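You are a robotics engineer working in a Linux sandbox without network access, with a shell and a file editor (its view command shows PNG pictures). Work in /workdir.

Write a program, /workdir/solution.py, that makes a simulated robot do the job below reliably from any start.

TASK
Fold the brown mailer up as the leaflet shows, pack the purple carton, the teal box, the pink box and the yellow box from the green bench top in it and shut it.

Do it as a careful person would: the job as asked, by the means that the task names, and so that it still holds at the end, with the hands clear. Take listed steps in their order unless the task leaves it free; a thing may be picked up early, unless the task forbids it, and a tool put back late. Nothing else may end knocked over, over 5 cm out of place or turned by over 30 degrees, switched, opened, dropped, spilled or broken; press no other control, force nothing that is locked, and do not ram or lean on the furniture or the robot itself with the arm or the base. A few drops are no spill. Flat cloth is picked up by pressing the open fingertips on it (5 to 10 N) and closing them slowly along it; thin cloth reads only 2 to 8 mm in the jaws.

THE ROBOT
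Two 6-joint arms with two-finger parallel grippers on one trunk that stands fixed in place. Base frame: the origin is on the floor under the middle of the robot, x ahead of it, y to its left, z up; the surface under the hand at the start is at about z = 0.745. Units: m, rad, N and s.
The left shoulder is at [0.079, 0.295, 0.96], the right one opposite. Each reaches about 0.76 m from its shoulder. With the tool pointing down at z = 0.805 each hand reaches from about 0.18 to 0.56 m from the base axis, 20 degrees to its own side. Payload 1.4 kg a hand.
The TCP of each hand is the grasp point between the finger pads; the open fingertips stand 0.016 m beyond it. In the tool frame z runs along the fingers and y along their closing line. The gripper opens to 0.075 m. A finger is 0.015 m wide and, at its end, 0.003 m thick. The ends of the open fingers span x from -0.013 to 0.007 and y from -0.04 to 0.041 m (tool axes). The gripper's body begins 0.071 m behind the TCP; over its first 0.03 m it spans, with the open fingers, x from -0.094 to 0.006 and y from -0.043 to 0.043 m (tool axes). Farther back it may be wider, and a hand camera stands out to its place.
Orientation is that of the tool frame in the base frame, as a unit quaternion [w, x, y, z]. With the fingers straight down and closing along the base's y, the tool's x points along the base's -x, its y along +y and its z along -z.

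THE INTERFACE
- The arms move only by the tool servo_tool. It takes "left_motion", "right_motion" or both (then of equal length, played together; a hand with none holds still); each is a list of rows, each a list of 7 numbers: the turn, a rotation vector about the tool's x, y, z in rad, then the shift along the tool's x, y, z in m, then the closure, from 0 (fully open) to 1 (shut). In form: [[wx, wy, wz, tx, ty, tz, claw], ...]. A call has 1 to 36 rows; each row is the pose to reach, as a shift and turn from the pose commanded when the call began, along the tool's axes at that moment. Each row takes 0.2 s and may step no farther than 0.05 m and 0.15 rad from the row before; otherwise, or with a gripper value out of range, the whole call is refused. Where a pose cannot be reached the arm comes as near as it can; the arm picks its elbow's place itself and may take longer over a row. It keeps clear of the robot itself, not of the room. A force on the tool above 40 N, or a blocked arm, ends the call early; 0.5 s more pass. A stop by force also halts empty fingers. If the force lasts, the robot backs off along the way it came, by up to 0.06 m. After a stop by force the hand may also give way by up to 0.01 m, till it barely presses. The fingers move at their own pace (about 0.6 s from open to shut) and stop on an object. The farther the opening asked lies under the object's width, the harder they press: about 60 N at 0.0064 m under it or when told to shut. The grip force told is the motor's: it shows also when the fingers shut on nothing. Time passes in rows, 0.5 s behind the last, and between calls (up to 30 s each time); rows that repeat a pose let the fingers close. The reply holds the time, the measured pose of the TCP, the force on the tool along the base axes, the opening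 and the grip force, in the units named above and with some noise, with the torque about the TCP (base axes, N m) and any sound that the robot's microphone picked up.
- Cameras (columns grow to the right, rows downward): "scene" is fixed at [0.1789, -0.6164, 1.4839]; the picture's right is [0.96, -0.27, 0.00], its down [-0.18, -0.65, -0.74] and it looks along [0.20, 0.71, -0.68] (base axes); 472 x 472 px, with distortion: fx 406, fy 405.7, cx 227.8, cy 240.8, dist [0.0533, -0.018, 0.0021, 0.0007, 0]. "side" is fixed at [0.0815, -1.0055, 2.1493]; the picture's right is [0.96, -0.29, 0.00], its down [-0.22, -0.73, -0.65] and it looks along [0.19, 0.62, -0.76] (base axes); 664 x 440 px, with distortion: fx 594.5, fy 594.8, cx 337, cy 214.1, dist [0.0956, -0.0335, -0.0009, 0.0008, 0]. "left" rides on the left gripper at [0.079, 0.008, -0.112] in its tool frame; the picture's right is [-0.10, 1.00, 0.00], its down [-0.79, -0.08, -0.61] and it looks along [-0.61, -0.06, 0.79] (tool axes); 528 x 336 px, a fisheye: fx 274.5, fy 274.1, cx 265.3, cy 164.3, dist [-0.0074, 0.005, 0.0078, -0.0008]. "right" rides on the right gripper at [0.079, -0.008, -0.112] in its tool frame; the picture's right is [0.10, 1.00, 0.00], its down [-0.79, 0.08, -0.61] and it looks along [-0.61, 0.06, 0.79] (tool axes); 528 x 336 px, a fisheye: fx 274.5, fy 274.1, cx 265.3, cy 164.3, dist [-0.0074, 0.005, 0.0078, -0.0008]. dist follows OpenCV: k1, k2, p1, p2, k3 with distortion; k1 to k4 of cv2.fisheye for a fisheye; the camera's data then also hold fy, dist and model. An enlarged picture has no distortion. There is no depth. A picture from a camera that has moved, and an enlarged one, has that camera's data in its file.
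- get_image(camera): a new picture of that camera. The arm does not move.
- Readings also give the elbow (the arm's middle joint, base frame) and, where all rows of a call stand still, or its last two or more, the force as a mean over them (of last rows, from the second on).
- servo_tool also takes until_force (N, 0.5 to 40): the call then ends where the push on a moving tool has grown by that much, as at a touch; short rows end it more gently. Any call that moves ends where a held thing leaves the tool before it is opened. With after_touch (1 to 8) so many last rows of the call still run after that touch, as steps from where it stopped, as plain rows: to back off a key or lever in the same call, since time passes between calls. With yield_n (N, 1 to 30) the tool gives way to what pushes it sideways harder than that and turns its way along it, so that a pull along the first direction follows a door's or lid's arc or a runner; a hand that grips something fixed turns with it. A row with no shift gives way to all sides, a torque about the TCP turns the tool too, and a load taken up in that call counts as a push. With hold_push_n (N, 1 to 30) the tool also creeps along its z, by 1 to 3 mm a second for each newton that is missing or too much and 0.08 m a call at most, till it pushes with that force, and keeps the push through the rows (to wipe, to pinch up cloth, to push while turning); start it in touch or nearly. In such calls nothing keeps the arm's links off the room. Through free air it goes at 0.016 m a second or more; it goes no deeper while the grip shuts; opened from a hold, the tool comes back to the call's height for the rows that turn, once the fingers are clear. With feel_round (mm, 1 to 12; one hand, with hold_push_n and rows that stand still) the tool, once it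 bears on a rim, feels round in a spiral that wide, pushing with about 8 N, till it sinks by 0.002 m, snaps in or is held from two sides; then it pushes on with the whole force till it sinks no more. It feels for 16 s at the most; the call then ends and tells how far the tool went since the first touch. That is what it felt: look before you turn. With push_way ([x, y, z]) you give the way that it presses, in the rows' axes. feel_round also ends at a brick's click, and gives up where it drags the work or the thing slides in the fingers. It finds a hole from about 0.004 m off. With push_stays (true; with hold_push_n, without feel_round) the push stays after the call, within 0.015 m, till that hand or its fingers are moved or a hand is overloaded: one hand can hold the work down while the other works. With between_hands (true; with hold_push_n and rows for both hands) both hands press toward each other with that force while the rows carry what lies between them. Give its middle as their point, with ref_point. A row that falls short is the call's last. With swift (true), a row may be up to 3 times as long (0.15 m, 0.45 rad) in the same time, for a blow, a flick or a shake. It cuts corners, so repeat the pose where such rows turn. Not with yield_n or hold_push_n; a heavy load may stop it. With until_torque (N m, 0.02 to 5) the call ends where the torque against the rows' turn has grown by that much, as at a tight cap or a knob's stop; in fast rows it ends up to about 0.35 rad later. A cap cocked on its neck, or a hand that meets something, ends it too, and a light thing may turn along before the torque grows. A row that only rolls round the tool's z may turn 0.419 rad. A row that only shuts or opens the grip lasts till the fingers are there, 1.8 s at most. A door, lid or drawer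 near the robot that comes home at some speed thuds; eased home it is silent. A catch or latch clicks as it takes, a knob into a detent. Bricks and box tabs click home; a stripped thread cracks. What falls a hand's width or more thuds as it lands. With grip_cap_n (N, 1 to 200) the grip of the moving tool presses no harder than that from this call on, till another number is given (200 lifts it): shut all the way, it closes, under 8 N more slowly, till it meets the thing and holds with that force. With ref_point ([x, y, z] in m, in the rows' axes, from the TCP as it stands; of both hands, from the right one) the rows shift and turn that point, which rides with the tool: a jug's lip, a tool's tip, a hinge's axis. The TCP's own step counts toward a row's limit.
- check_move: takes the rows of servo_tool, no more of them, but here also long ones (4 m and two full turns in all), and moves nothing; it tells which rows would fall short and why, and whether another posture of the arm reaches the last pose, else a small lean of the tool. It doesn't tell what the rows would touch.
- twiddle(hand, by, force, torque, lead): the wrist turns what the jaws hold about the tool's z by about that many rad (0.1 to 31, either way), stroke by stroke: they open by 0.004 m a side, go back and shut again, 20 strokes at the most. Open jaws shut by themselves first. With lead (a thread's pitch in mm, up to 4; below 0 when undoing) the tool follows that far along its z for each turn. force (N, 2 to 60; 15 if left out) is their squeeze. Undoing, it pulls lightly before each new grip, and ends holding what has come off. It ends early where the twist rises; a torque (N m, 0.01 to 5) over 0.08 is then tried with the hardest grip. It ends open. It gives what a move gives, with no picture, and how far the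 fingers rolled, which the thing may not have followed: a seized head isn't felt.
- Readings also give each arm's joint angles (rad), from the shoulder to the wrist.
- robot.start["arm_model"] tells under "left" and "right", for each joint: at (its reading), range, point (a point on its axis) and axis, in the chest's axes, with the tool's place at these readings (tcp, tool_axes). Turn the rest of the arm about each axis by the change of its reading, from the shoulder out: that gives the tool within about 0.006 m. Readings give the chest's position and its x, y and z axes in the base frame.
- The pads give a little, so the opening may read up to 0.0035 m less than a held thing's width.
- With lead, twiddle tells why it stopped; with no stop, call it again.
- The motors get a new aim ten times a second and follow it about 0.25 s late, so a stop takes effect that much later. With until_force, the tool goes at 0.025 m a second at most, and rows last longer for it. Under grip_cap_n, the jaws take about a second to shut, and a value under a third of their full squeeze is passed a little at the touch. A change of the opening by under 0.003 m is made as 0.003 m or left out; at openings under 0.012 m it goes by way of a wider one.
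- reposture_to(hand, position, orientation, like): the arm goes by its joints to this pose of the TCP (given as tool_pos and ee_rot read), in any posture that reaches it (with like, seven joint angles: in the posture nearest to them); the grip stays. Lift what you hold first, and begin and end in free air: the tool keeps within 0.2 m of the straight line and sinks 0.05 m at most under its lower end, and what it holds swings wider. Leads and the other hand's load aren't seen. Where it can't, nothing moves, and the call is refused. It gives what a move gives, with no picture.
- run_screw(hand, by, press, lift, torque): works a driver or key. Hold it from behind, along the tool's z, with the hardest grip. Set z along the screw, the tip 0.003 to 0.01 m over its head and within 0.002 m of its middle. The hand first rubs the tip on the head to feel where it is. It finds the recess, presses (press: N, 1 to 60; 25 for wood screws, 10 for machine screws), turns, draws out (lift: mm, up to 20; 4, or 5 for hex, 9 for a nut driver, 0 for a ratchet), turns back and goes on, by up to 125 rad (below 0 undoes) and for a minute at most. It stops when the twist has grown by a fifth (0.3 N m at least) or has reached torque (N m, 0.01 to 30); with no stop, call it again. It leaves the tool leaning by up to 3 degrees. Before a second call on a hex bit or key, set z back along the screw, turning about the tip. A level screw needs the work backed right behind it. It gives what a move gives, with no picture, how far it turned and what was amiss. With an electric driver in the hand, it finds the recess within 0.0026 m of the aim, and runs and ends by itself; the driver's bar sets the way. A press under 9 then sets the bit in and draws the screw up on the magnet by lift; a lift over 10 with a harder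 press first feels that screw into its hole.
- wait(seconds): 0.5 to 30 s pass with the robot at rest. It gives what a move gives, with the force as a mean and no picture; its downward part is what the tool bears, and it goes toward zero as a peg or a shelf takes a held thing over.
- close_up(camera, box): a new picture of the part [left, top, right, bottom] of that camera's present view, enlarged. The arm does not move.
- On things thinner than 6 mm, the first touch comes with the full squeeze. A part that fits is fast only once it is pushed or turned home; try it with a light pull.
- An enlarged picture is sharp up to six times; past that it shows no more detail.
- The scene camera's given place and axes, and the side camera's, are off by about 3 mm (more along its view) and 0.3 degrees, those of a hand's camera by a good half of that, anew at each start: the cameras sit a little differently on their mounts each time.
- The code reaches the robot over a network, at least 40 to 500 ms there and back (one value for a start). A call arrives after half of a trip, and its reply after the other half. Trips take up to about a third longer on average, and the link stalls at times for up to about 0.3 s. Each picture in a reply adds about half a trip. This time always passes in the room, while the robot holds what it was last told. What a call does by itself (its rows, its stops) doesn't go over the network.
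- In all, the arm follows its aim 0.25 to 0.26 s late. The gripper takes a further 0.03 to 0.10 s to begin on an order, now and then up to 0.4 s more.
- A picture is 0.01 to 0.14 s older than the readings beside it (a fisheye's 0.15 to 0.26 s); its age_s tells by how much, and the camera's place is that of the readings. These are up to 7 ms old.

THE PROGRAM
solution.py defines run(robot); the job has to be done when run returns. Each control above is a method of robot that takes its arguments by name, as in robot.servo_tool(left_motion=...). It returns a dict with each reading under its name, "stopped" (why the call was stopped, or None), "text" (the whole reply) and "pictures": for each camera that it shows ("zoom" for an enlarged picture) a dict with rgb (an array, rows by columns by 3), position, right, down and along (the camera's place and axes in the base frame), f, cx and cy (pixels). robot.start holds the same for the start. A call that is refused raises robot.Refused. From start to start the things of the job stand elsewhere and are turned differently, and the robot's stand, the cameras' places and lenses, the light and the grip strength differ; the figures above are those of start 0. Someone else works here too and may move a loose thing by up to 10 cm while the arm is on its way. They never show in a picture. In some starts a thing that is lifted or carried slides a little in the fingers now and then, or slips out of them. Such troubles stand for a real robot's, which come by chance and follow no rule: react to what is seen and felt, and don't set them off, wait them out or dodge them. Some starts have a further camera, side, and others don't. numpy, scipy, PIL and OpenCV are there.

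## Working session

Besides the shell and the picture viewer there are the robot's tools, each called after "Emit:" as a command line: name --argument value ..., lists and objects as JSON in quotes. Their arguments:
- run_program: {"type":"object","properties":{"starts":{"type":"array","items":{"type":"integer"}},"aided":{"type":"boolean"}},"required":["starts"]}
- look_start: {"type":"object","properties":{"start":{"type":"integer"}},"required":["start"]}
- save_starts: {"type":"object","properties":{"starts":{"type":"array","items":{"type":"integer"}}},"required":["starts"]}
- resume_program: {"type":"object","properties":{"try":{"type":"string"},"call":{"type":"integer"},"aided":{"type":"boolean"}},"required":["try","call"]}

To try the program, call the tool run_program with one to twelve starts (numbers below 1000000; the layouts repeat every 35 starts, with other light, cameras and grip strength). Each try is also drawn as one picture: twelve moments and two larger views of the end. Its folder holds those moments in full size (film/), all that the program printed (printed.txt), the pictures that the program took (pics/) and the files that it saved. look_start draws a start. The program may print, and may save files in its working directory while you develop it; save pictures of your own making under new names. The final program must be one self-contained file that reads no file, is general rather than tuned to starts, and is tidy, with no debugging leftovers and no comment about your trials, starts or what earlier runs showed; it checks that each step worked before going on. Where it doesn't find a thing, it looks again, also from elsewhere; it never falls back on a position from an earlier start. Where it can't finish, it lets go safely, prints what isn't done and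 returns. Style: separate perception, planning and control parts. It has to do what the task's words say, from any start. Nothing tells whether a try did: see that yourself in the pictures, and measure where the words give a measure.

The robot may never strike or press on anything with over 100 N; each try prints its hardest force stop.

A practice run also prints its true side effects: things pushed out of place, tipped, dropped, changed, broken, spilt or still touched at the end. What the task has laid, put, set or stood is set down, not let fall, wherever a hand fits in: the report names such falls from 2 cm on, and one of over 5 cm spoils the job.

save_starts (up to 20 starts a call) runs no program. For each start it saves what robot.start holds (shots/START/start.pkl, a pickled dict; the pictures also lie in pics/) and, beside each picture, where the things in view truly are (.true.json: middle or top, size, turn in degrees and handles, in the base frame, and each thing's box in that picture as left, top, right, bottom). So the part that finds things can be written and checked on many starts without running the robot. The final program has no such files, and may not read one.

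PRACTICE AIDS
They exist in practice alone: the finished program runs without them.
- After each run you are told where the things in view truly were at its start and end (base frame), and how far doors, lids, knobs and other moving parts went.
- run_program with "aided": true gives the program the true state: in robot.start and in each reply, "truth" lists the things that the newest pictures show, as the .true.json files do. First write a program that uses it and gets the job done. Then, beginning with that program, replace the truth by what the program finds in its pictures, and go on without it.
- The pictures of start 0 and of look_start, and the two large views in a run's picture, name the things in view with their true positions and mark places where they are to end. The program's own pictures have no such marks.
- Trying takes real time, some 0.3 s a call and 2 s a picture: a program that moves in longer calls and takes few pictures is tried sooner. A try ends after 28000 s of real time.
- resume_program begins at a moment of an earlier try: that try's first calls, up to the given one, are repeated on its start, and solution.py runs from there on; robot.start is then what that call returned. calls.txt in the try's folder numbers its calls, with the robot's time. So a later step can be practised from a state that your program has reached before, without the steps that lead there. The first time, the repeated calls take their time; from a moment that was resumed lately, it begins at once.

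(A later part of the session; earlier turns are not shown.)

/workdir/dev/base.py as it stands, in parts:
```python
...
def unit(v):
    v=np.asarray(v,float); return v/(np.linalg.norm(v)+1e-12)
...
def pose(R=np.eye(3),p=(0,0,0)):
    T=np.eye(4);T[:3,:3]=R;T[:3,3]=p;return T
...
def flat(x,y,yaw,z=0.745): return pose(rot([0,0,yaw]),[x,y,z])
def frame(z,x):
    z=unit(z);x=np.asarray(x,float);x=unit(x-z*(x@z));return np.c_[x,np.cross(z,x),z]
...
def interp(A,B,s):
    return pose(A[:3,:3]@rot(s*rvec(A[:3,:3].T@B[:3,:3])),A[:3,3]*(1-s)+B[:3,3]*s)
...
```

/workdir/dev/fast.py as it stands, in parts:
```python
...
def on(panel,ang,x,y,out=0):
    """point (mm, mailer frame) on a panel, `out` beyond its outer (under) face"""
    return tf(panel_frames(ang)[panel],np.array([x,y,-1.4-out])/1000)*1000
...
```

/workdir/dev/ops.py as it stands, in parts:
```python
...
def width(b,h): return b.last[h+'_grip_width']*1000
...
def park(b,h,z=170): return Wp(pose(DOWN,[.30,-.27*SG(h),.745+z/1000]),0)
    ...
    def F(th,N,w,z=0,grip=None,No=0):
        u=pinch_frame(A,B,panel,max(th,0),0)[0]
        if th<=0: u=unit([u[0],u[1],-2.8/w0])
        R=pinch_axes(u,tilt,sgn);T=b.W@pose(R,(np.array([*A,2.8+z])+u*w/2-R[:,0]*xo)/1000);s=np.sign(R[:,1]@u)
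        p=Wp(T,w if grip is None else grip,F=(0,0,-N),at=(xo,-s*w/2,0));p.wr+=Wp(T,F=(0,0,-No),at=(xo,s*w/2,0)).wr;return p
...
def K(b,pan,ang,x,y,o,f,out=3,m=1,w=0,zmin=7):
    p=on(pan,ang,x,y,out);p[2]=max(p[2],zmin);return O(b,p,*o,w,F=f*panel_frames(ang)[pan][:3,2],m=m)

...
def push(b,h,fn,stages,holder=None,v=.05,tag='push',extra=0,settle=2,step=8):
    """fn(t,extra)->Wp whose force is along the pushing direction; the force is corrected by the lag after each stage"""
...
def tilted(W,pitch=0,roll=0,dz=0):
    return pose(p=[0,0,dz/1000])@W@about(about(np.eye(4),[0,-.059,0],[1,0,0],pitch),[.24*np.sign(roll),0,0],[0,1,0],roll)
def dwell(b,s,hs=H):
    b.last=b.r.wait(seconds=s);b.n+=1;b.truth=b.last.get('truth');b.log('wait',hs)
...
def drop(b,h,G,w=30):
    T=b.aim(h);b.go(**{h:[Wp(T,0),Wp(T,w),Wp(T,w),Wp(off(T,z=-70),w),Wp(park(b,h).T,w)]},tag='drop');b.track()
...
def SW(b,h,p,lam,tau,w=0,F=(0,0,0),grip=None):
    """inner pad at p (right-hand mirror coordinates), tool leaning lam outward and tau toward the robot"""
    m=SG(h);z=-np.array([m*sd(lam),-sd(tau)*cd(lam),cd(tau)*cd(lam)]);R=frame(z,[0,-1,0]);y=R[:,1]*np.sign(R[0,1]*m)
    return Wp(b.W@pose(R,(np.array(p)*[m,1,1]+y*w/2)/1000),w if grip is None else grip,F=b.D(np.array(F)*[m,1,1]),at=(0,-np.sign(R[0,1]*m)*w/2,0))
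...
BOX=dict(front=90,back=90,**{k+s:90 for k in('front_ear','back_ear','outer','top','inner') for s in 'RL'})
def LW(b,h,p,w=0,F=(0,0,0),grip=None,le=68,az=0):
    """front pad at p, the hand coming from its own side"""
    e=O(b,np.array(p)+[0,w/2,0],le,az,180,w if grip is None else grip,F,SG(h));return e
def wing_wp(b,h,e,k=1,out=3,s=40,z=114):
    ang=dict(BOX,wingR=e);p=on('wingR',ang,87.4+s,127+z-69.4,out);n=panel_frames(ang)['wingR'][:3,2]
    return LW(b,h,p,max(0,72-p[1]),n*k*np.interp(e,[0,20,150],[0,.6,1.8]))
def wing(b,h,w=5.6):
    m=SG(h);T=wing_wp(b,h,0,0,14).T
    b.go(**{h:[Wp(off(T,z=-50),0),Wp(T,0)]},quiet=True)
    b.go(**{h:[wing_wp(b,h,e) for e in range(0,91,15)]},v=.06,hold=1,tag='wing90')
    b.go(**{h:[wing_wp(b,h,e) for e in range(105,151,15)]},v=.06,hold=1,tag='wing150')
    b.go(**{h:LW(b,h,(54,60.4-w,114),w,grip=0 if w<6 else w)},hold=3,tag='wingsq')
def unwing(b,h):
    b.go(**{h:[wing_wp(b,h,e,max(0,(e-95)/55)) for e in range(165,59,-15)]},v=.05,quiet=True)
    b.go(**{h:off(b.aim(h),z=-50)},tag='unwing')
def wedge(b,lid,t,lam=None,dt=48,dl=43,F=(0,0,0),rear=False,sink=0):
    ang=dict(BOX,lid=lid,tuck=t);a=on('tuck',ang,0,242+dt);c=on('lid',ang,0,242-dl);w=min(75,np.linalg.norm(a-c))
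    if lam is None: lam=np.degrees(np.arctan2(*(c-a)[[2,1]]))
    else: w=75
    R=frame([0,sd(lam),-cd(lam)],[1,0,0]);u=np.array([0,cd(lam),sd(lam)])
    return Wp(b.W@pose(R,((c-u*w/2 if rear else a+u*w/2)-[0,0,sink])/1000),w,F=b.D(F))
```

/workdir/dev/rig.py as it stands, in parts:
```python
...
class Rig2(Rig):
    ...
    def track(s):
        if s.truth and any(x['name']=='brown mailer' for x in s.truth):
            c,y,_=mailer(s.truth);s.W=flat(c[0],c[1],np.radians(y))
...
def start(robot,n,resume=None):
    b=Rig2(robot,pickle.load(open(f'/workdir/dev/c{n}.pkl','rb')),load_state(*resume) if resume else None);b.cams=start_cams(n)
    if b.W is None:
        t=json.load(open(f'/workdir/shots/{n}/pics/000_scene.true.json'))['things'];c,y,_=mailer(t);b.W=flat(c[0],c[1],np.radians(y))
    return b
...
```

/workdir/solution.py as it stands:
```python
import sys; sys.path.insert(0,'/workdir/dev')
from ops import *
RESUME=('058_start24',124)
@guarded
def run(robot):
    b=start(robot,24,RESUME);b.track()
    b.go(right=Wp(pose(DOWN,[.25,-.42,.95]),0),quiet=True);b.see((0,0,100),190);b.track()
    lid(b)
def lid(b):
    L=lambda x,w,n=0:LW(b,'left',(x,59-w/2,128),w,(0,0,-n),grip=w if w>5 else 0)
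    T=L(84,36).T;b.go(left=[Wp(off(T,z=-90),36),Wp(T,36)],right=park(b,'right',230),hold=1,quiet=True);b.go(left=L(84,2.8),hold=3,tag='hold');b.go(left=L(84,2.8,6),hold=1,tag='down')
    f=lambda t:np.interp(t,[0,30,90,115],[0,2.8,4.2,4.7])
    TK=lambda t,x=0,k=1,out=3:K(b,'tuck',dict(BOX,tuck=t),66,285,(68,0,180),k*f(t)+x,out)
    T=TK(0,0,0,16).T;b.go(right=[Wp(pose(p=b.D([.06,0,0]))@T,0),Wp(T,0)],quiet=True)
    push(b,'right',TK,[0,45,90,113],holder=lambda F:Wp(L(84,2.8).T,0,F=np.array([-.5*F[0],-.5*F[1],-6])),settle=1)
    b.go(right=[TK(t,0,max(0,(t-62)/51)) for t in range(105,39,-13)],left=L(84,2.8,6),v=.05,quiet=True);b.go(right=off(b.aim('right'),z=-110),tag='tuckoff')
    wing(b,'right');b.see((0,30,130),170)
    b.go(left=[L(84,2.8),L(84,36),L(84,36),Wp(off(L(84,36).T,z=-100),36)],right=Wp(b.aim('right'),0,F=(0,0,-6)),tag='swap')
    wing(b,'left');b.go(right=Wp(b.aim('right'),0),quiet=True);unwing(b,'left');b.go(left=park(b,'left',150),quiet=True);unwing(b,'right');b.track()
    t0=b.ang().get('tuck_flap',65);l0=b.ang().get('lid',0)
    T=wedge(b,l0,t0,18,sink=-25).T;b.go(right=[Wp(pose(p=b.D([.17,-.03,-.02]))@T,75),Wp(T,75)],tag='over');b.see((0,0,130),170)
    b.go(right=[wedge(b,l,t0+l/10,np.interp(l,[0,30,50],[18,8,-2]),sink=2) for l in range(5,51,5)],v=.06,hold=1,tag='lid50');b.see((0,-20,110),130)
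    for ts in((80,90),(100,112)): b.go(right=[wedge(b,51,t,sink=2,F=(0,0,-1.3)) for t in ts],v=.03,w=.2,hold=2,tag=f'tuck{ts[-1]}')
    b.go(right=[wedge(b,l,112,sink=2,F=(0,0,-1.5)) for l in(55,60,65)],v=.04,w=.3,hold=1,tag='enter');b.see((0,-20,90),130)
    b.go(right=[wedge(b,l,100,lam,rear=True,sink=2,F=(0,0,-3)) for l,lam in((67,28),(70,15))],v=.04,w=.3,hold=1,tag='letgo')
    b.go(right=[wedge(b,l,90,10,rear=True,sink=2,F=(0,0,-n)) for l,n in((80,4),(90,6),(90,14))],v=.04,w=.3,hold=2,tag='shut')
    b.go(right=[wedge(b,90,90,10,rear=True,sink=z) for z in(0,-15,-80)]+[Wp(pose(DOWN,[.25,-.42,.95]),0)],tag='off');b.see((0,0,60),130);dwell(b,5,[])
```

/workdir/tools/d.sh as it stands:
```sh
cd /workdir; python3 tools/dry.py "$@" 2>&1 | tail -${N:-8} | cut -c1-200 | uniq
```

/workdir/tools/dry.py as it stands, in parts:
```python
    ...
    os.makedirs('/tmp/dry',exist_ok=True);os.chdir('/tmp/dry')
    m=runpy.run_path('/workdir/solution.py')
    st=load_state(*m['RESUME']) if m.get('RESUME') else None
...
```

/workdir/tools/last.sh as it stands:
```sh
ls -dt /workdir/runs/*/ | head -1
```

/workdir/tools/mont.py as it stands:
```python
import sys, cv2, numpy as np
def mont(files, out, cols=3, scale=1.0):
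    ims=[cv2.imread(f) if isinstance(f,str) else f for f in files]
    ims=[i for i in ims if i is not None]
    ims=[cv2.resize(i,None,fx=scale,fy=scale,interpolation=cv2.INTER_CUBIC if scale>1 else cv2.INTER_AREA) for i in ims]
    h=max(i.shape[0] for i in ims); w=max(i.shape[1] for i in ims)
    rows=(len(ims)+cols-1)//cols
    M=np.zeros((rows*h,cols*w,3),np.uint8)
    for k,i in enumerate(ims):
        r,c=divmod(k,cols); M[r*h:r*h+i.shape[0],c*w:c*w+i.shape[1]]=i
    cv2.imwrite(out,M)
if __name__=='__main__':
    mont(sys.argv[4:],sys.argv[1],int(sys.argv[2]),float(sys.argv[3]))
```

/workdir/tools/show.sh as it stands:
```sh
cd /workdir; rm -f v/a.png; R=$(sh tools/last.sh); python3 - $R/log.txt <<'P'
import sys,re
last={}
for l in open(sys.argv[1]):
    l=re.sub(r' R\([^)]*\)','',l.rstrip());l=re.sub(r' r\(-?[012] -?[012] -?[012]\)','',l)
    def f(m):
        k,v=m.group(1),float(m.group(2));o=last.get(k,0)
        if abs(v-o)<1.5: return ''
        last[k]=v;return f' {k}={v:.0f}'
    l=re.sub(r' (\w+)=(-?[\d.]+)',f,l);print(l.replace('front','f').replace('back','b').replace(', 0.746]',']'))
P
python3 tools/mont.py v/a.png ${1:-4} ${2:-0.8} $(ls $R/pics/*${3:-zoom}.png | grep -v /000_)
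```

```bash
cd /workdir; python3 - <<'E'
s=open('dev/ops.py').read()
s=s.replace("def wing_wp(b,h,e,k=1,out=3,s=40,z=114):","def wing_wp(b,h,e,k=1,out=3,s=40,z=128):")
s=s.replace("b.go(**{h:LW(b,h,(54,60.4-w,114),w,grip=0 if w<6 else w)},hold=3,tag='wingsq')","b.go(**{h:LW(b,h,(58,60.4-w,128),w,grip=0 if w<6 else w)},hold=3,tag='wingsq')")
open('dev/ops.py','w').write(s)
open('solution.py','w').write('''import sys; sys.path.insert(0,'/workdir/dev')
from ops import *
RESUME=('058_start24',124)
@guarded
def run(robot):
    b=start(robot,24,RESUME);b.track()
    g=SW(b,'right',(94.7,-10,45),0,20).T;b.go(right=[Wp(off(g,z=-80),34),Wp(g,34)],hold=1,quiet=True);b.go(right=Wp(g,0),hold=3,tag='grip');b.track();G=inv(b.W)@b.tip('right')
    b.W=flat(.38,0,np.radians(-90));b.go(right=[Wp(tilted(b.W,dz=2)@G,0),Wp(b.W@G,0),Wp(b.W@G,0,F=(0,0,-8))],v=.08,hold=1,tag='move');b.track()
    wing(b,'left');b.see((0,30,130),170)
    drop(b,'right',G);A=b.aim('left');b.go(left=Wp(A,0,F=(0,0,-6)),hold=1,tag='down');b.track()
    f=lambda t:np.interp(t,[0,30,90,115],[0,2.6,4.2,4.7])
    TK=lambda t,x=0,k=1,out=3:K(b,'tuck',dict(BOX,tuck=t),-20,290,(np.interp(t,[0,113],[38,15]),-90,180),k*f(t)+x,out+14*sd(max(0,38-t)))
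    T=TK(0,0,0,12).T;b.go(right=[Wp(pose(p=b.D([.14,0,0]))@T,0),Wp(T,0)],quiet=True)
    push(b,'right',TK,[0,30,60,90,113],holder=lambda F:Wp(A,0,F=np.array([-.5*F[0],-.5*F[1],-6])),settle=1);b.see((0,30,130),170)
    b.go(right=[TK(t,0,max(0,(t-62)/51)) for t in range(105,39,-13)],left=Wp(A,0,F=(0,0,-6)),v=.05,quiet=True);b.go(right=[pose(p=b.D([x,-.0,.015]))@b.aim('right') for x in(0,.17)],tag='tuckoff');b.track()
    wing(b,'right');b.see((0,30,130),170)
    b.go(left=Wp(A,0),quiet=True);unwing(b,'left');b.go(left=park(b,'left',150),quiet=True);unwing(b,'right');b.go(right=Wp(pose(DOWN,[.25,-.42,.95]),0),quiet=True);b.see((0,0,100),170);b.track();b.log('rest')
def lid(b):
    t0=b.ang().get('tuck_flap',65);l0=b.ang().get('lid',0)
    T=wedge(b,l0,t0,18,sink=-25).T;b.go(right=[Wp(pose(p=b.D([.17,-.03,-.02]))@T,75),Wp(T,75)],tag='over');b.see((0,0,130),170)
    b.go(right=[wedge(b,l,t0+l/10,np.interp(l,[0,30,50],[18,8,-2]),sink=2) for l in range(5,51,5)],v=.06,hold=1,tag='lid50');b.see((0,-20,110),130)
    for ts in((80,90),(100,112)): b.go(right=[wedge(b,51,t,sink=2,F=(0,0,-1.3)) for t in ts],v=.03,w=.2,hold=2,tag=f'tuck{ts[-1]}')
    b.go(right=[wedge(b,l,112,sink=2,F=(0,0,-1.5)) for l in(55,60,65)],v=.04,w=.3,hold=1,tag='enter');b.see((0,-20,90),130)
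    b.go(right=[wedge(b,l,100,lam,rear=True,sink=2,F=(0,0,-3)) for l,lam in((67,28),(70,15))],v=.04,w=.3,hold=1,tag='letgo')
    b.go(right=[wedge(b,l,90,10,rear=True,sink=2,F=(0,0,-n)) for l,n in((80,4),(90,6),(90,14))],v=.04,w=.3,hold=2,tag='shut')
    b.go(right=[wedge(b,90,90,10,rear=True,sink=z) for z in(0,-15,-80)]+[Wp(pose(DOWN,[.25,-.42,.95]),0)],tag='off');b.see((0,0,60),130);dwell(b,5,[])
''')
E
N=14 sh tools/d.sh 24
```

```text
#155 rest l(-270 -80 150) e(0 -0 -0) r(0 0 -0) F(-0.0 0.0 0.1) R(0 0 0) w0.0 r(420 -130 205) e(-0 -0 -0) r(-0 0 -0) F(-0.0 0.0 0.0) R(0 0 0) w0.0  click
```

Emit:
resume_program --try "058_start24" --call 124 --aided true

```text
start 24: the program ran to its end; ended at 574 s after 32 calls; force stops 0; side effects: none; picture: runs/060_start24/film.png
truly, at the start (base frame, m): brown mailer middle [0.458, -0.006, 0.746], turned -87.0 degrees; purple carton middle [0.341, -0.218, 0.759], turned -82.0 degrees; brown mailer inside top [0.462, -0.006, 0.748], turned -87.0 degrees; teal box middle [0.63, -0.205, 0.753], turned -29.0 degrees; pink box middle [0.526, 0.39, 0.753], turned -1.0 degrees; yellow box middle [0.625, 0.235, 0.753], turned 108.0 degrees; brown mailer right front ear middle [0.373, -0.132, 0.746], turned to -0.0 degrees (shut 90.0, open 0.0); brown mailer front wall middle [0.366, -0.011, 0.746], turned to 0.0 degrees (shut 90.0, open 0.0); brown mailer right outer wall middle [0.465, -0.139, 0.746], turned to -0.0 degrees (shut 90.0, open 0.0); brown mailer right wall top middle [0.467, -0.176, 0.746], turned to 0.0 degrees (shut 90.0, open 0.0); brown mailer left front ear middle [0.36, 0.11, 0.746], turned to -0.0 degrees (shut 90.0, open 0.0); brown mailer right inner wall middle [0.469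, -0.213, 0.746], turned to 0.0 degrees (shut 90.0, open 0.0); brown mailer left outer wall middle [0.451, 0.126, 0.746], turned to -0.0 degrees (shut 90.0, open 0.0); brown mailer right back ear middle [0.556, -0.123, 0.746], turned to 0.0 degrees (shut 90.0, open 0.0); brown mailer back wall middle [0.551, -0.001, 0.746], turned to -0.0 degrees (shut 90.0, open 0.0); brown mailer left inner wall middle [0.447, 0.2, 0.746], turned to 0.0 degrees (shut 90.0, open 0.0)
truly, at the end (base frame, m): brown mailer middle [0.387, 0.002, 0.746], turned -87.0 degrees; purple carton middle [0.29, -0.232, 0.759], turned -87.0 degrees; brown mailer inside top [0.391, 0.002, 0.748], turned -87.0 degrees; teal box middle [0.63, -0.205, 0.753], turned -29.0 degrees; pink box middle [0.526, 0.39, 0.753], turned -1.0 degrees; yellow box middle [0.617, 0.301, 0.753], turned 62.0 degrees; brown mailer left wall top middle [0.382, 0.097, 0.815], turned to 81.3 degrees (shut 90.0, open 0.0); brown mailer left lid wing middle [0.417, 0.085, 0.872], turned to 103.3 degrees (shut 90.0, open 0.0); brown mailer left front ear middle [0.349, 0.095, 0.779], turned to 89.5 degrees (shut 90.0, open 0.0); brown mailer left outer wall middle [0.382, 0.1, 0.781], turned to 89.7 degrees (shut 90.0, open 0.0); brown mailer left inner wall middle [0.382, 0.093, 0.782], turned to 98.1 degrees (shut 90.0, open 0.0); brown mailer tuck flap middle [0.42, 0.004, 0.946], turned to 55.9 degrees (shut 90.0, open 0.0); brown mailer front wall middle [0.328, -0.001, 0.78], turned to 89.5 degrees (shut 90.0, open 0.0); brown mailer lid middle [0.446, 0.005, 0.872], turned to 0.8 degrees (shut 90.0, open 0.0); brown mailer back wall middle [0.446, 0.005, 0.781], turned to 89.8 degrees (shut 90.0, open 0.0); brown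 mailer right lid wing middle [0.426, -0.077, 0.872], turned to 103.3 degrees (shut 90.0, open 0.0)
truly, parts that move: brown mailer right front ear turns from 90 (shut) to 0 (open) degrees: -0 at the start, -0 to 90 on the way, 89.5 at the end; brown mailer front wall turns from 90 (shut) to 0 (open) degrees: 0 at the start, 0 to 89.5 on the way, 89.5 at the end; brown mailer right outer wall turns from 90 (shut) to 0 (open) degrees: -0 at the start, -0 to 90.3 on the way, 89.7 at the end; brown mailer right wall top turns from 90 (shut) to 0 (open) degrees: 0 at the start, 0 to 79.8 on the way, 78.7 at the end; brown mailer left front ear turns from 90 (shut) to 0 (open) degrees: -0 at the start, -0 to 89.5 on the way, 89.5 at the end; brown mailer right inner wall turns from 90 (shut) to 0 (open) degrees: 0 at the start, 0 to 100.9 on the way, 100.6 at the end; brown mailer left outer wall turns from 90 (shut) to 0 (open) degrees: -0 at the start, -0 to 89.7 on the way, 89.7 at the end; brown mailer right back ear turns from 90 (shut) to 0 (open) degrees: 0 at the start, 0 to 0 on the way, 0 at the end
```

```bash
cd /workdir; sh tools/show.sh 2 .9
```

```text
#126 grip r(96 -12 42) e(1 -2 -3) F(0.9 -1.0 3.4) w8.8 | [0.368, -0.005, 0.747] -90.0 0 b=89 f=89 Linner=98 Lwall_top=81 Rf_ear=90 Rinner=101 Router=90 Rwall_top=79
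#127 move r(95 -15 41) e(-0 -4 -1) F(0.8 -0.7 -5.9) w8.8 | [0.377, -0.002, 0.747] -89.0 0
#129 wing90 l(-94 49 127) e(-2 4 -1) F(1.9 -0.5 0.2) w52.8 | [0.373, -0.003, 0.748] -87.0 1 Llid_wing=77
#130 wing150 l(-58 54 126) e(-3 1 -2) F(1.4 1.3 0.6) w36.3 | [0.374, -0.003, 0.748] -87.0 1 Llid_wing=147 lid=-4
#131 wingsq l(-59 55 126) e(-1 -3 -2) F(-0.4 -0.1 0.8) w5.7 | [0.375, -0.003, 0.747] -88.0 1 Llid_wing=172 lid=1
#133 drop r(265 -78 170) e(-1 3 0) F(0.3 -0.5 0.5) w29.7 | [0.377, -0.004, 0.748] -87.0 1 Louter=90
#134 down l(-58 57 125) e(-0 -2 -3) F(0.3 0.6 -6.7) w5.5 | [0.376, -0.005, 0.747] -87.0 0
#136 push 30 x0.0 r(-25 47 228) e(-5 6 -1) F(1.0 -3.9 -0.3) w0.0 | [0.375, -0.005, 0.747] -87.0 0 tuck_flap=29
#137 push 60 x0.5 r(-19 12 206) e(1 -7 -6) F(0.6 -2.0 -1.6) w0.0 | [0.375, -0.005, 0.747] -87.0 0 tuck_flap=71
#138 push 90 x-0.5 r(-15 11 183) e(5 -0 -6) F(-0.2 -0.6 -2.0) w0.0 | [0.375, -0.005, 0.747] -87.0 0 tuck_flap=92
#139 push 113 x-1.7 r(-15 11 177) e(6 -2 7) F(-1.2 2.0 -5.2) w0.0 | [0.375, -0.005, 0.747] -87.0 0 tuck_flap=98
#140 push 113 x0.3 r(-14 12 175) e(6 -1 5) F(-1.4 2.9 -7.6) w0.0 | [0.375, -0.005, 0.747] -87.0 1
#143 tuckoff r(150 35 241) e(-0 3 2) F(0.0 -0.5 0.1) w0.0 | [0.376, -0.005, 0.747] -87.0 0 Lf_ear=90 tuck_flap=56
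#145 wing90 r(96 49 127) e(4 4 -1) F(-3.1 0.1 -0.7) w53.0 | [0.371, -0.003, 0.747] -89.0 0 Rlid_wing=72
#146 wing150 r(60 57 125) e(5 4 -3) F(-2.5 1.2 -0.3) w36.5 | [0.373, -0.003, 0.747] -88.0 0 Rlid_wing=150
#147 wingsq r(60 58 126) e(2 0 -2) F(-0.1 -0.3 0.5) w5.5 | [0.375, -0.004, 0.747] -87.0 1 Rlid_wing=172
#151 unwing l(-156 49 146) e(1 -0 -0) F(-1.0 -0.6 0.4) w45.8 | [0.378, -0.003, 0.747] -89.0 0 Llid_wing=104
#154 unwing r(163 57 145) e(6 7 -2) F(-2.7 -0.5 -2.0) w45.3 | [0.387, 0.002] -87.0 0 Rlid_wing=103
#156 rest l(-271 -72 149) e(1 0 -1) F(-0.2 -0.0 -0.1) w0.0 r(412 -158 202) e(-2 0 -3) F(0.2 -0.2 2.4) w0.0 | [0.387, 0.002] -87.0 0
```

View /workdir/v/a.png

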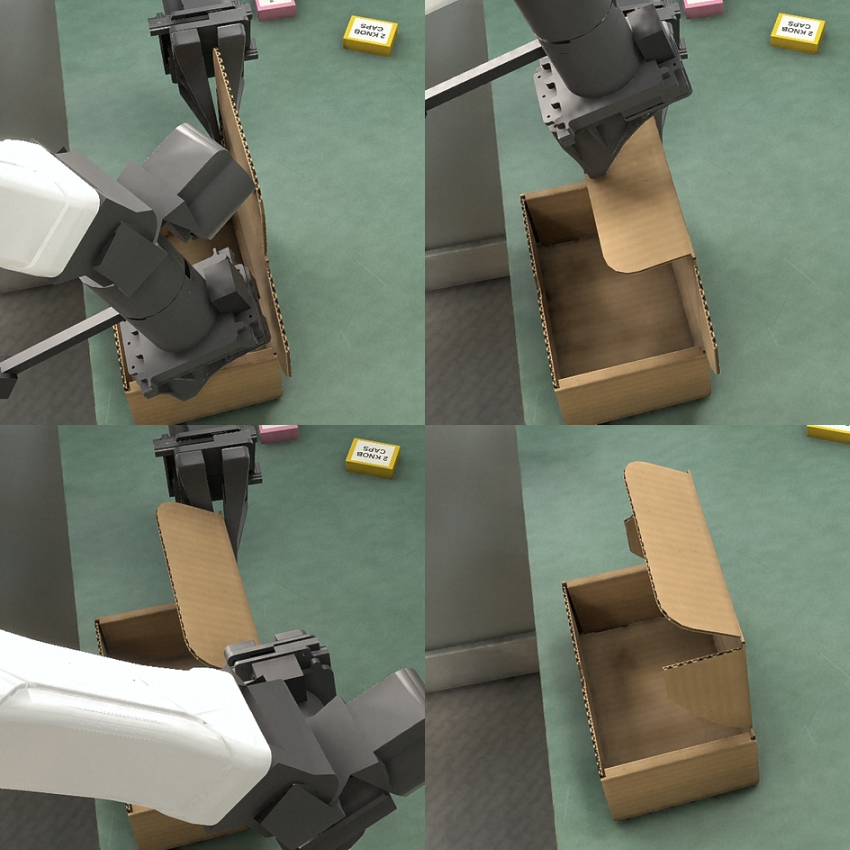

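```bash
cd /workdir; python3 - <<'E'
s=open('solution.py').read()
i=s.index('def lid(b)')
new='''import sys; sys.path.insert(0,'/workdir/dev')
from ops import *
RESUME=('060_start24',156)
@guarded
def run(robot):
    b=start(robot,24,RESUME);b.track();b.see((0,0,100),170);b.track()
    lid(b)
'''+s[i:].replace("t0=b.ang().get('tuck_flap',65)","t0=b.ang().get('tuck_flap',56)")
open('solution.py','w').write(new)
s=open('dev/ops.py').read()
s=s.replace("s=40,z=128","s=40,z=114").replace("(58,60.4-w,128)","(58,60.4-w,114)")
open('dev/ops.py','w').write(s)
E
N=14 sh tools/d.sh 24
```

```text
#170 wait  click
```

Emit:
resume_program --try "060_start24" --call 156 --aided true

```text
start 24: the program ran to its end; ended at 612 s after 14 calls; force stops 0; side effects: none; picture: runs/061_start24/film.png
truly, at the start (base frame, m): brown mailer middle [0.458, -0.006, 0.746], turned -87.0 degrees; purple carton middle [0.341, -0.218, 0.759], turned -82.0 degrees; brown mailer inside top [0.462, -0.006, 0.748], turned -87.0 degrees; teal box middle [0.63, -0.205, 0.753], turned -29.0 degrees; pink box middle [0.526, 0.39, 0.753], turned -1.0 degrees; yellow box middle [0.625, 0.235, 0.753], turned 108.0 degrees; brown mailer right front ear middle [0.373, -0.132, 0.746], turned to -0.0 degrees (shut 90.0, open 0.0); brown mailer front wall middle [0.366, -0.011, 0.746], turned to 0.0 degrees (shut 90.0, open 0.0); brown mailer right outer wall middle [0.465, -0.139, 0.746], turned to -0.0 degrees (shut 90.0, open 0.0); brown mailer right wall top middle [0.467, -0.176, 0.746], turned to 0.0 degrees (shut 90.0, open 0.0); brown mailer left front ear middle [0.36, 0.11, 0.746], turned to -0.0 degrees (shut 90.0, open 0.0); brown mailer right inner wall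 middle [0.469, -0.213, 0.746], turned to 0.0 degrees (shut 90.0, open 0.0); brown mailer left outer wall middle [0.451, 0.126, 0.746], turned to -0.0 degrees (shut 90.0, open 0.0); brown mailer right back ear middle [0.556, -0.123, 0.746], turned to 0.0 degrees (shut 90.0, open 0.0); brown mailer back wall middle [0.551, -0.001, 0.746], turned to -0.0 degrees (shut 90.0, open 0.0); brown mailer left inner wall middle [0.447, 0.2, 0.746], turned to 0.0 degrees (shut 90.0, open 0.0)
truly, at the end (base frame, m): brown mailer middle [0.456, 0.018, 0.746], turned -77.0 degrees; purple carton middle [0.29, -0.232, 0.759], turned -87.0 degrees; brown mailer inside top [0.459, 0.019, 0.748], turned -77.0 degrees; teal box middle [0.63, -0.205, 0.753], turned -29.0 degrees; pink box middle [0.526, 0.39, 0.753], turned -1.0 degrees; yellow box middle [0.617, 0.301, 0.753], turned 62.0 degrees; brown mailer left wall top middle [0.434, 0.111, 0.815], turned to 81.3 degrees (shut 90.0, open 0.0); brown mailer left lid wing middle [0.452, 0.101, 0.86], turned to 103.1 degrees (shut 90.0, open 0.0); brown mailer left front ear middle [0.402, 0.103, 0.779], turned to 89.5 degrees (shut 90.0, open 0.0); brown mailer left outer wall middle [0.433, 0.114, 0.781], turned to 89.7 degrees (shut 90.0, open 0.0); brown mailer left inner wall middle [0.435, 0.107, 0.782], turned to 98.1 degrees (shut 90.0, open 0.0); brown mailer tuck flap middle [0.444, 0.015, 0.927], turned to 60.3 degrees (shut 90.0, open 0.0); brown mailer front wall middle [0.398, 0.005, 0.78], turned to 89.5 degrees (shut 90.0, open 0.0); brown mailer lid middle [0.492, 0.027, 0.868], turned to 19.3 degrees (shut 90.0, open 0.0); brown mailer back wall middle [0.512, 0.031, 0.781], turned to 91.0 degrees (shut 90.0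, open 0.0); brown mailer right lid wing middle [0.488, -0.058, 0.86], turned to 102.9 degrees (shut 90.0, open 0.0)
truly, parts that move: brown mailer right front ear turns from 90 (shut) to 0 (open) degrees: -0 at the start, -0 to 90 on the way, 89.5 at the end; brown mailer front wall turns from 90 (shut) to 0 (open) degrees: 0 at the start, 0 to 89.5 on the way, 89.5 at the end; brown mailer right outer wall turns from 90 (shut) to 0 (open) degrees: -0 at the start, -0 to 90.3 on the way, 89.7 at the end; brown mailer right wall top turns from 90 (shut) to 0 (open) degrees: 0 at the start, 0 to 79.8 on the way, 78.6 at the end; brown mailer left front ear turns from 90 (shut) to 0 (open) degrees: -0 at the start, -0 to 89.5 on the way, 89.5 at the end; brown mailer right inner wall turns from 90 (shut) to 0 (open) degrees: 0 at the start, 0 to 100.9 on the way, 100.7 at the end; brown mailer left outer wall turns from 90 (shut) to 0 (open) degrees: -0 at the start, -0 to 89.7 on the way, 89.7 at the end; brown mailer right back ear turns from 90 (shut) to 0 (open) degrees: 0 at the start, 0 to 0 on the way, 0 at the end
```

```bash
cd /workdir; sh tools/show.sh 3 .9
```

```text
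#158 over r(-5 55 245) e(-5 1 -4) F(1.5 -2.4 2.8) w75.0 | [0.387, 0.002] -87.0 0 b=90 Lf_ear=90 Linner=98 Llid_wing=103 Louter=90 Lwall_top=81 Rlid_wing=103 Rwall_top=79 tuck_flap=56
#160 lid50 r(2 -38 130) e(2 -1 6) F(-0.4 0.6 -3.0) w74.8 | [0.432, 0.013, 0.747] -75.0 0 f=90 lid=38 Rf_ear=90 tuck_flap=94
#162 tuck90 r(-0 -31 104) e(-0 -2 -5) F(0.3 -0.3 0.2) w66.9 | [0.456, 0.018] -77.0 0 lid=20 Rinner=101 tuck_flap=68
#163 tuck112 r(2 -24 98) e(2 -3 -6) F(0.2 -0.8 1.0) w53.9 | [0.456, 0.018] -77.0 0 tuck_flap=60
#164 enter r(3 -32 77) e(3 -4 -7) F(0.2 -0.5 0.5) w53.9
#166 letgo r(7 -54 74) e(7 -10 -9) F(0.0 -0.2 1.1) w74.8 | [0.456, 0.018] -77.0 0
#167 shut r(18 -85 23) e(18 -35 -39) r(-8 -3 -0) F(1.0 0.1 0.8) w74.8 | [0.456, 0.018] -77.0 0 Router=90
#168 off r(413 -160 204) e(-2 -1 -2) F(0.2 0.1 1.1) w0.0 | [0.456, 0.018] -77.0 0
#170 wait
```

View /workdir/v/a.png

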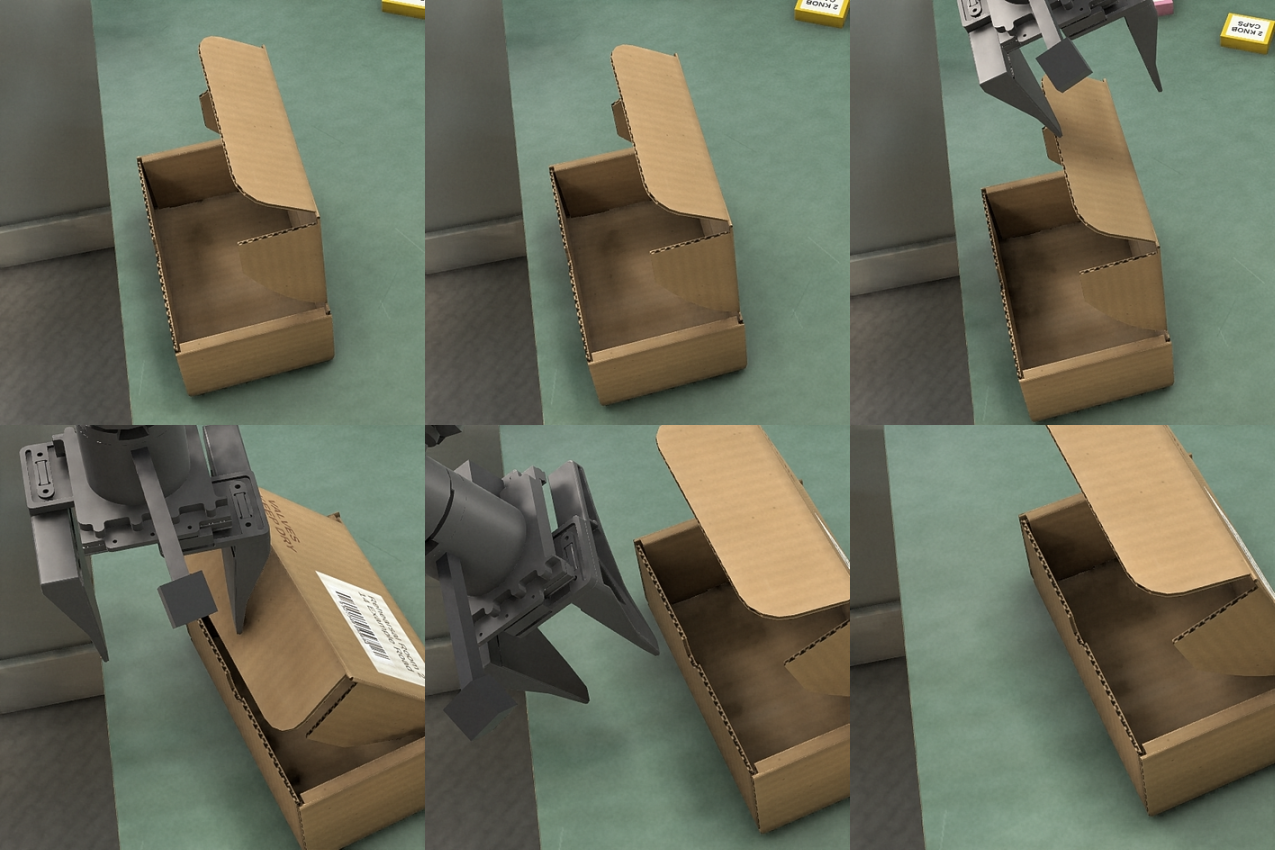

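```bash
cd /workdir; cat >> dev/ops.py <<'E'
def jaws(b,a,c,w=None,grip=None,F=(0,0,0)):
    """front pad at a, closing line toward c (mailer frame, mm)"""
    u=unit(c-a);w=min(75,np.linalg.norm(c-a)) if w is None else w
    return Wp(b.W@pose(frame([0,u[2],-u[1]],[1,0,0]),(a+u*w/2)/1000),w if grip is None else grip,F=b.D(F))
def shut(b,t0,r=44,d=36,l1=50):
    TP=lambda l,t,out=0:on('tuck',dict(BOX,lid=l,tuck=t),0,242+r,out);LP=lambda l,out=0:on('lid',dict(BOX,lid=l),0,242-d,out);U=lambda lam:np.array([0,cd(lam),sd(lam)])
    nat=lambda l:t0+np.interp(l,[0,5,10,20,30,50],[0,9,14,19,20,18])
    A=lambda l,out=0:jaws(b,TP(l,nat(l),out),TP(l,nat(l),out)+U(np.interp(l,[0,25,l1],[20,8,-4])),75,F=(0,0,-np.interp(l,[0,5,30,50],[0,1,2.2,1.8])))
    T=A(0,25).T;b.go(right=[Wp(pose(p=b.D([.17,-.03,-.02]))@T,75),Wp(T,75)],quiet=True)
    b.go(right=[A(0,2)]+[A(l) for l in(5,10,15,20,25)],v=.05,hold=1,tag='lid25')
    b.go(right=[A(l) for l in np.linspace(30,l1,5)],v=.05,hold=1,tag='lid50');b.see((0,-20,110),130)
    J=lambda l,t,less=0:jaws(b,TP(l,t),LP(l),grip=np.linalg.norm(TP(l,t)-LP(l))-less,F=(0,0,-1.8))
    b.go(right=[J(l1,t) for t in(nat(l1),85,95)],v=.025,w=.2,hold=2,tag='t95',grip_cap_n=14)
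    b.go(right=[J(l1,105),J(l1,116),J(l1,116,14)],v=.025,w=.2,hold=4,tag='t116');b.see((0,-20,110),130)
    b.go(right=[J(l,116,14) for l in(55,60,66)],v=.04,w=.3,hold=1,tag='enter');b.see((0,-20,90),130)
    w0=width(b,'right');lam=np.degrees(np.arctan2(*(LP(66)-TP(66,116))[[2,1]]))
    R=lambda l,lam,w,n,out=0:jaws(b,LP(l,out)-U(lam)*w,LP(l,out),w,F=(0,0,-n))
    b.go(right=[R(67,lam-8,w0+6,2),R(68,lam-16,w0+14,2),R(70,10,w0+24,2),R(72,3,75,2)],v=.04,w=.3,hold=1,tag='letgo',grip_cap_n=200)
    b.go(right=[R(l,3,75,n) for l,n in((80,3),(90,5),(90,14))],v=.04,w=.3,hold=2,tag='shut');b.see((0,-20,70),130)
    b.go(right=[R(90,3,75,0,z) for z in(0,15,80)]+[Wp(pose(DOWN,[.25,-.42,.95]),0)],tag='off');b.see((0,0,60),130);dwell(b,5,[])
E
cat > solution.py <<'E'
import sys; sys.path.insert(0,'/workdir/dev')
from ops import *
RESUME=('060_start24',156)
@guarded
def run(robot):
    b=start(robot,24,RESUME);b.track()
    shut(b,56)
E
N=14 sh tools/d.sh 24
```

```text
#171 wait  click
```

Emit:
resume_program --try "060_start24" --call 156 --aided true

```text
start 24: the program crashed; ended at 598 s after 10 calls; force stops 0; side effects: post box lid is still touched; post box flap is still touched; picture: runs/062_start24/film.png
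truly, at the start (base frame, m): brown mailer middle [0.458, -0.006, 0.746], turned -87.0 degrees; purple carton middle [0.341, -0.218, 0.759], turned -82.0 degrees; brown mailer inside top [0.462, -0.006, 0.748], turned -87.0 degrees; teal box middle [0.63, -0.205, 0.753], turned -29.0 degrees; pink box middle [0.526, 0.39, 0.753], turned -1.0 degrees; yellow box middle [0.625, 0.235, 0.753], turned 108.0 degrees; brown mailer right front ear middle [0.373, -0.132, 0.746], turned to -0.0 degrees (shut 90.0, open 0.0); brown mailer front wall middle [0.366, -0.011, 0.746], turned to 0.0 degrees (shut 90.0, open 0.0); brown mailer right outer wall middle [0.465, -0.139, 0.746], turned to -0.0 degrees (shut 90.0, open 0.0); brown mailer right wall top middle [0.467, -0.176, 0.746], turned to 0.0 degrees (shut 90.0, open 0.0); brown mailer left front ear middle [0.36, 0.11, 0.746], turned to -0.0 degrees (shut 90.0, open 0.0); brown mailer right inner wall middle [0.469, -0.213, 0.746], turned to 0.0 degrees (shut 90.0, open 0.0); brown mailer left outer wall middle [0.451, 0.126, 0.746], turned to -0.0 degrees (shut 90.0, open 0.0); brown mailer right back ear middle [0.556, -0.123, 0.746], turned to 0.0 degrees (shut 90.0, open 0.0); brown mailer back wall middle [0.551, -0.001, 0.746], turned to -0.0 degrees (shut 90.0, open 0.0); brown mailer left inner wall middle [0.447, 0.2, 0.746], turned to 0.0 degrees (shut 90.0, open 0.0)
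truly, at the end (base frame, m): brown mailer middle [0.385, 0.005, 0.746], turned -87.0 degrees; purple carton middle [0.29, -0.232, 0.759], turned -87.0 degrees; brown mailer inside top [0.389, 0.005, 0.748], turned -87.0 degrees; teal box middle [0.63, -0.205, 0.753], turned -29.0 degrees; pink box middle [0.526, 0.39, 0.753], turned -1.0 degrees; yellow box middle [0.617, 0.301, 0.753], turned 62.0 degrees; brown mailer tuck flap middle [0.343, 0.003, 0.851], turned to 114.7 degrees (shut 90.0, open 0.0); brown mailer lid middle [0.395, 0.006, 0.848], turned to 53.5 degrees (shut 90.0, open 0.0); brown mailer front wall middle [0.325, 0.002, 0.78], turned to 89.5 degrees (shut 90.0, open 0.0); brown mailer right lid wing middle [0.385, -0.076, 0.828], turned to 103.1 degrees (shut 90.0, open 0.0); brown mailer left lid wing middle [0.377, 0.086, 0.828], turned to 103.2 degrees (shut 90.0, open 0.0); brown mailer right wall top middle [0.389, -0.09, 0.815], turned to 78.7 degrees (shut 90.0, open 0.0); brown mailer left wall top middle [0.38, 0.1, 0.815], turned to 81.3 degrees (shut 90.0, open 0.0); brown mailer right front ear middle [0.356, -0.092, 0.779], turned to 89.5 degrees (shut 90.0, open 0.0); brown mailer right inner wall middle [0.389, -0.086, 0.782], turned to 100.6 degrees (shut 90.0, open 0.0); brown mailer back wall middle [0.443, 0.008, 0.781], turned to 91.1 degrees (shut 90.0, open 0.0)
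truly, parts that move: brown mailer right front ear turns from 90 (shut) to 0 (open) degrees: -0 at the start, -0 to 89.5 on the way, 89.5 at the end; brown mailer front wall turns from 90 (shut) to 0 (open) degrees: 0 at the start, 0 to 89.5 on the way, 89.5 at the end; brown mailer right outer wall turns from 90 (shut) to 0 (open) degrees: -0 at the start, -0 to 89.7 on the way, 89.7 at the end; brown mailer right wall top turns from 90 (shut) to 0 (open) degrees: 0 at the start, 0 to 78.7 on the way, 78.7 at the end; brown mailer left front ear turns from 90 (shut) to 0 (open) degrees: -0 at the start, -0 to 89.5 on the way, 89.5 at the end; brown mailer right inner wall turns from 90 (shut) to 0 (open) degrees: 0 at the start, 0 to 100.6 on the way, 100.6 at the end; brown mailer left outer wall turns from 90 (shut) to 0 (open) degrees: -0 at the start, -0 to 89.7 on the way, 89.7 at the end; brown mailer right back ear turns from 90 (shut) to 0 (open) degrees: 0 at the start, 0 to 0 on the way, 0 at the end
Traceback (most recent call last):
  File "/workdir/dev/rig.py", line 96, in run
    try: f(robot)
         ~^^^^^^^
  File "solution.py", line 7, in run
    shut(b,56)
    ~~~~^^^^^^
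  File "/workdir/dev/ops.py", line 191, in shut
    b.go(right=[R(67,lam-8,w0+6,2),R(68,lam-16,w0+14,2),R(70,10,w0+24,2),R(72,3,75,2)],v=.04,w=.3,hold=1,tag='letgo',grip_cap_n=200)
    ~~~~^^^^^^^^^^^^^^^^^^^^^^^^^^^^^^^^^^^^^^^^^^^^^^^^^^^^^^^^^^^^^^^^^^^^^^^^^^^^^^^^^^^^^^^^^^^^^^^^^^^^^^^^^^^^^^^^^^^^^^^^^^^^
  File "/workdir/dev/rig.py", line 65, in go
    r=s.r.servo_tool(**args,**kw);s.last=r;s.n+=1;s.truth=r.get('truth')
Refused: -0.10000000000000009 is not a number from 0 to 1
```

```bash
cd /workdir; sh tools/show.sh 3 .9
```

```text
#158 lid25 r(0 7 171) e(0 3 -1) F(0.1 -1.1 0.0) w74.8 | [0.385, 0.004, 0.747] -87.0 1 b=91 f=90 Llid_wing=103 Lwall_top=81 lid=19 Rinner=101 Rlid_wing=103 Router=90 Rwall_top=79 tuck_flap=84
#159 lid50 r(-0 -19 135) e(-0 10 17) r(4 1 -0) F(-0.3 -0.9 -6.3) w75.0 | [0.386, 0.004] -87.0 0 lid=32
#161 t95 r(-3 -12 129) e(-3 16 15) r(5 1 -0) F(-0.3 -1.5 -5.3) w58.5 | [0.38, 0.005] -87.0 0 lid=27 tuck_flap=115
#162 t116 r(-1 -21 119) e(-1 -0 8) F(-0.3 1.4 -4.2) w58.5 | [0.38, 0.005] -87.0 0 lid=36 Rf_ear=90
#164 enter r(-0 -29 96) e(-1 1 9) F(-0.4 2.3 -5.3) w58.5 | [0.384, 0.005] -87.0 0 lid=54
```

View /workdir/v/a.png

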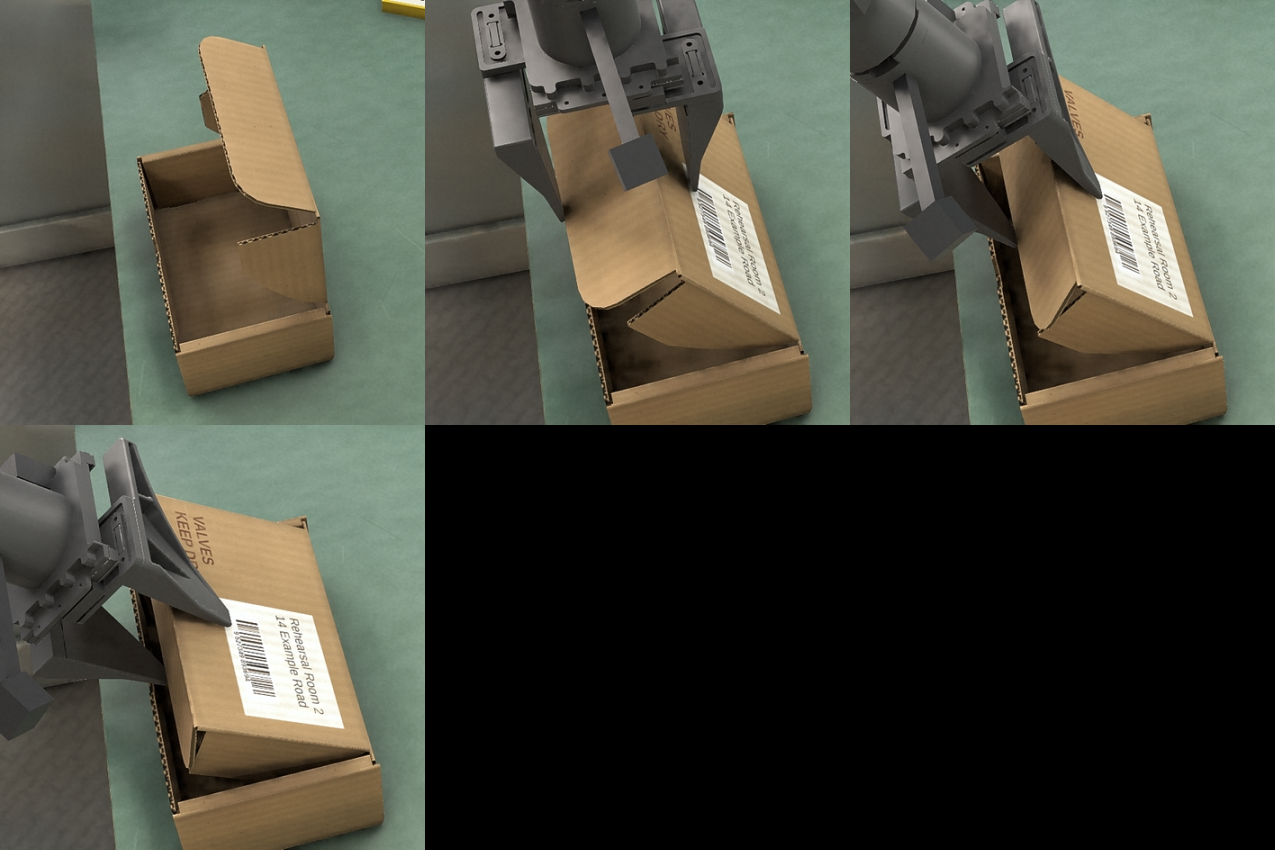

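```bash
cd /workdir; python3 - <<'E'
s=open('dev/ops.py').read()
s=s.replace("def shut(b,t0,r=44,d=36,l1=50):","def shut(b,t0,r=36,d=36,l1=48):")
s=s.replace("[0,5,10,20,30,50],[0,9,14,19,20,18]","[0,5,10,20,30,50],[0,12,19,26,27,24]")
s=s.replace("def A(","def A(").replace("np.interp(l,[0,5,30,50],[0,1,2.2,1.8])","np.interp(l,[0,5,30,50],[0,1.5,3,2.6])")
s=s.replace("""    return Wp(b.W@pose(frame([0,u[2],-u[1]],[1,0,0]),(a+u*w/2)/1000),w if grip is None else grip,F=b.D(F))""",
"""    return Wp(b.W@pose(frame([0,u[2],-u[1]],[1,0,0]),(a+u*w/2)/1000),w if grip is None else grip,F=b.D(F),at=(0,at*w/2,0))""").replace("def jaws(b,a,c,w=None,grip=None,F=(0,0,0)):","def jaws(b,a,c,w=None,grip=None,F=(0,0,0),at=0):")
s=s.replace("[0,1.5,3,2.6])))","[0,1.5,3,2.6])),at=1)")
s=s.replace("F=(0,0,-1.8))","F=(0,0,-2.8))")
s=s.replace("R=lambda l,lam,w,n,out=0:jaws(b,LP(l,out)-U(lam)*w,LP(l,out),w,F=(0,0,-n))","R=lambda l,lam,w,n,out=0:jaws(b,LP(l,out)-U(lam)*min(w,75),LP(l,out),min(w,75),F=(0,0,-n),at=-1)")
s=s.replace("for l in(55,60,66)]","for l in(55,62,69)]").replace("LP(66)-TP(66,116)","LP(69)-TP(69,116)").replace("[R(67,lam-8,w0+6,2),R(68,lam-16,w0+14,2),R(70,10,w0+24,2),R(72,3,75,2)]","[R(70,lam-8,w0+6,3),R(71,lam-16,w0+14,3),R(72,8,w0+24,3),R(73,3,75,3)]")
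open('dev/ops.py','w').write(s)
E
N=14 sh tools/d.sh 24; python3 - <<'E'
import sys; sys.path.insert(0,'/workdir/dev')
from ops import *
print(frame([0,0,-1],[1,0,0]))
E
```

```text
#171 wait  click

[[ 1.  0.  0.]
 [ 0. -1.  0.]
 [ 0.  0. -1.]]
```

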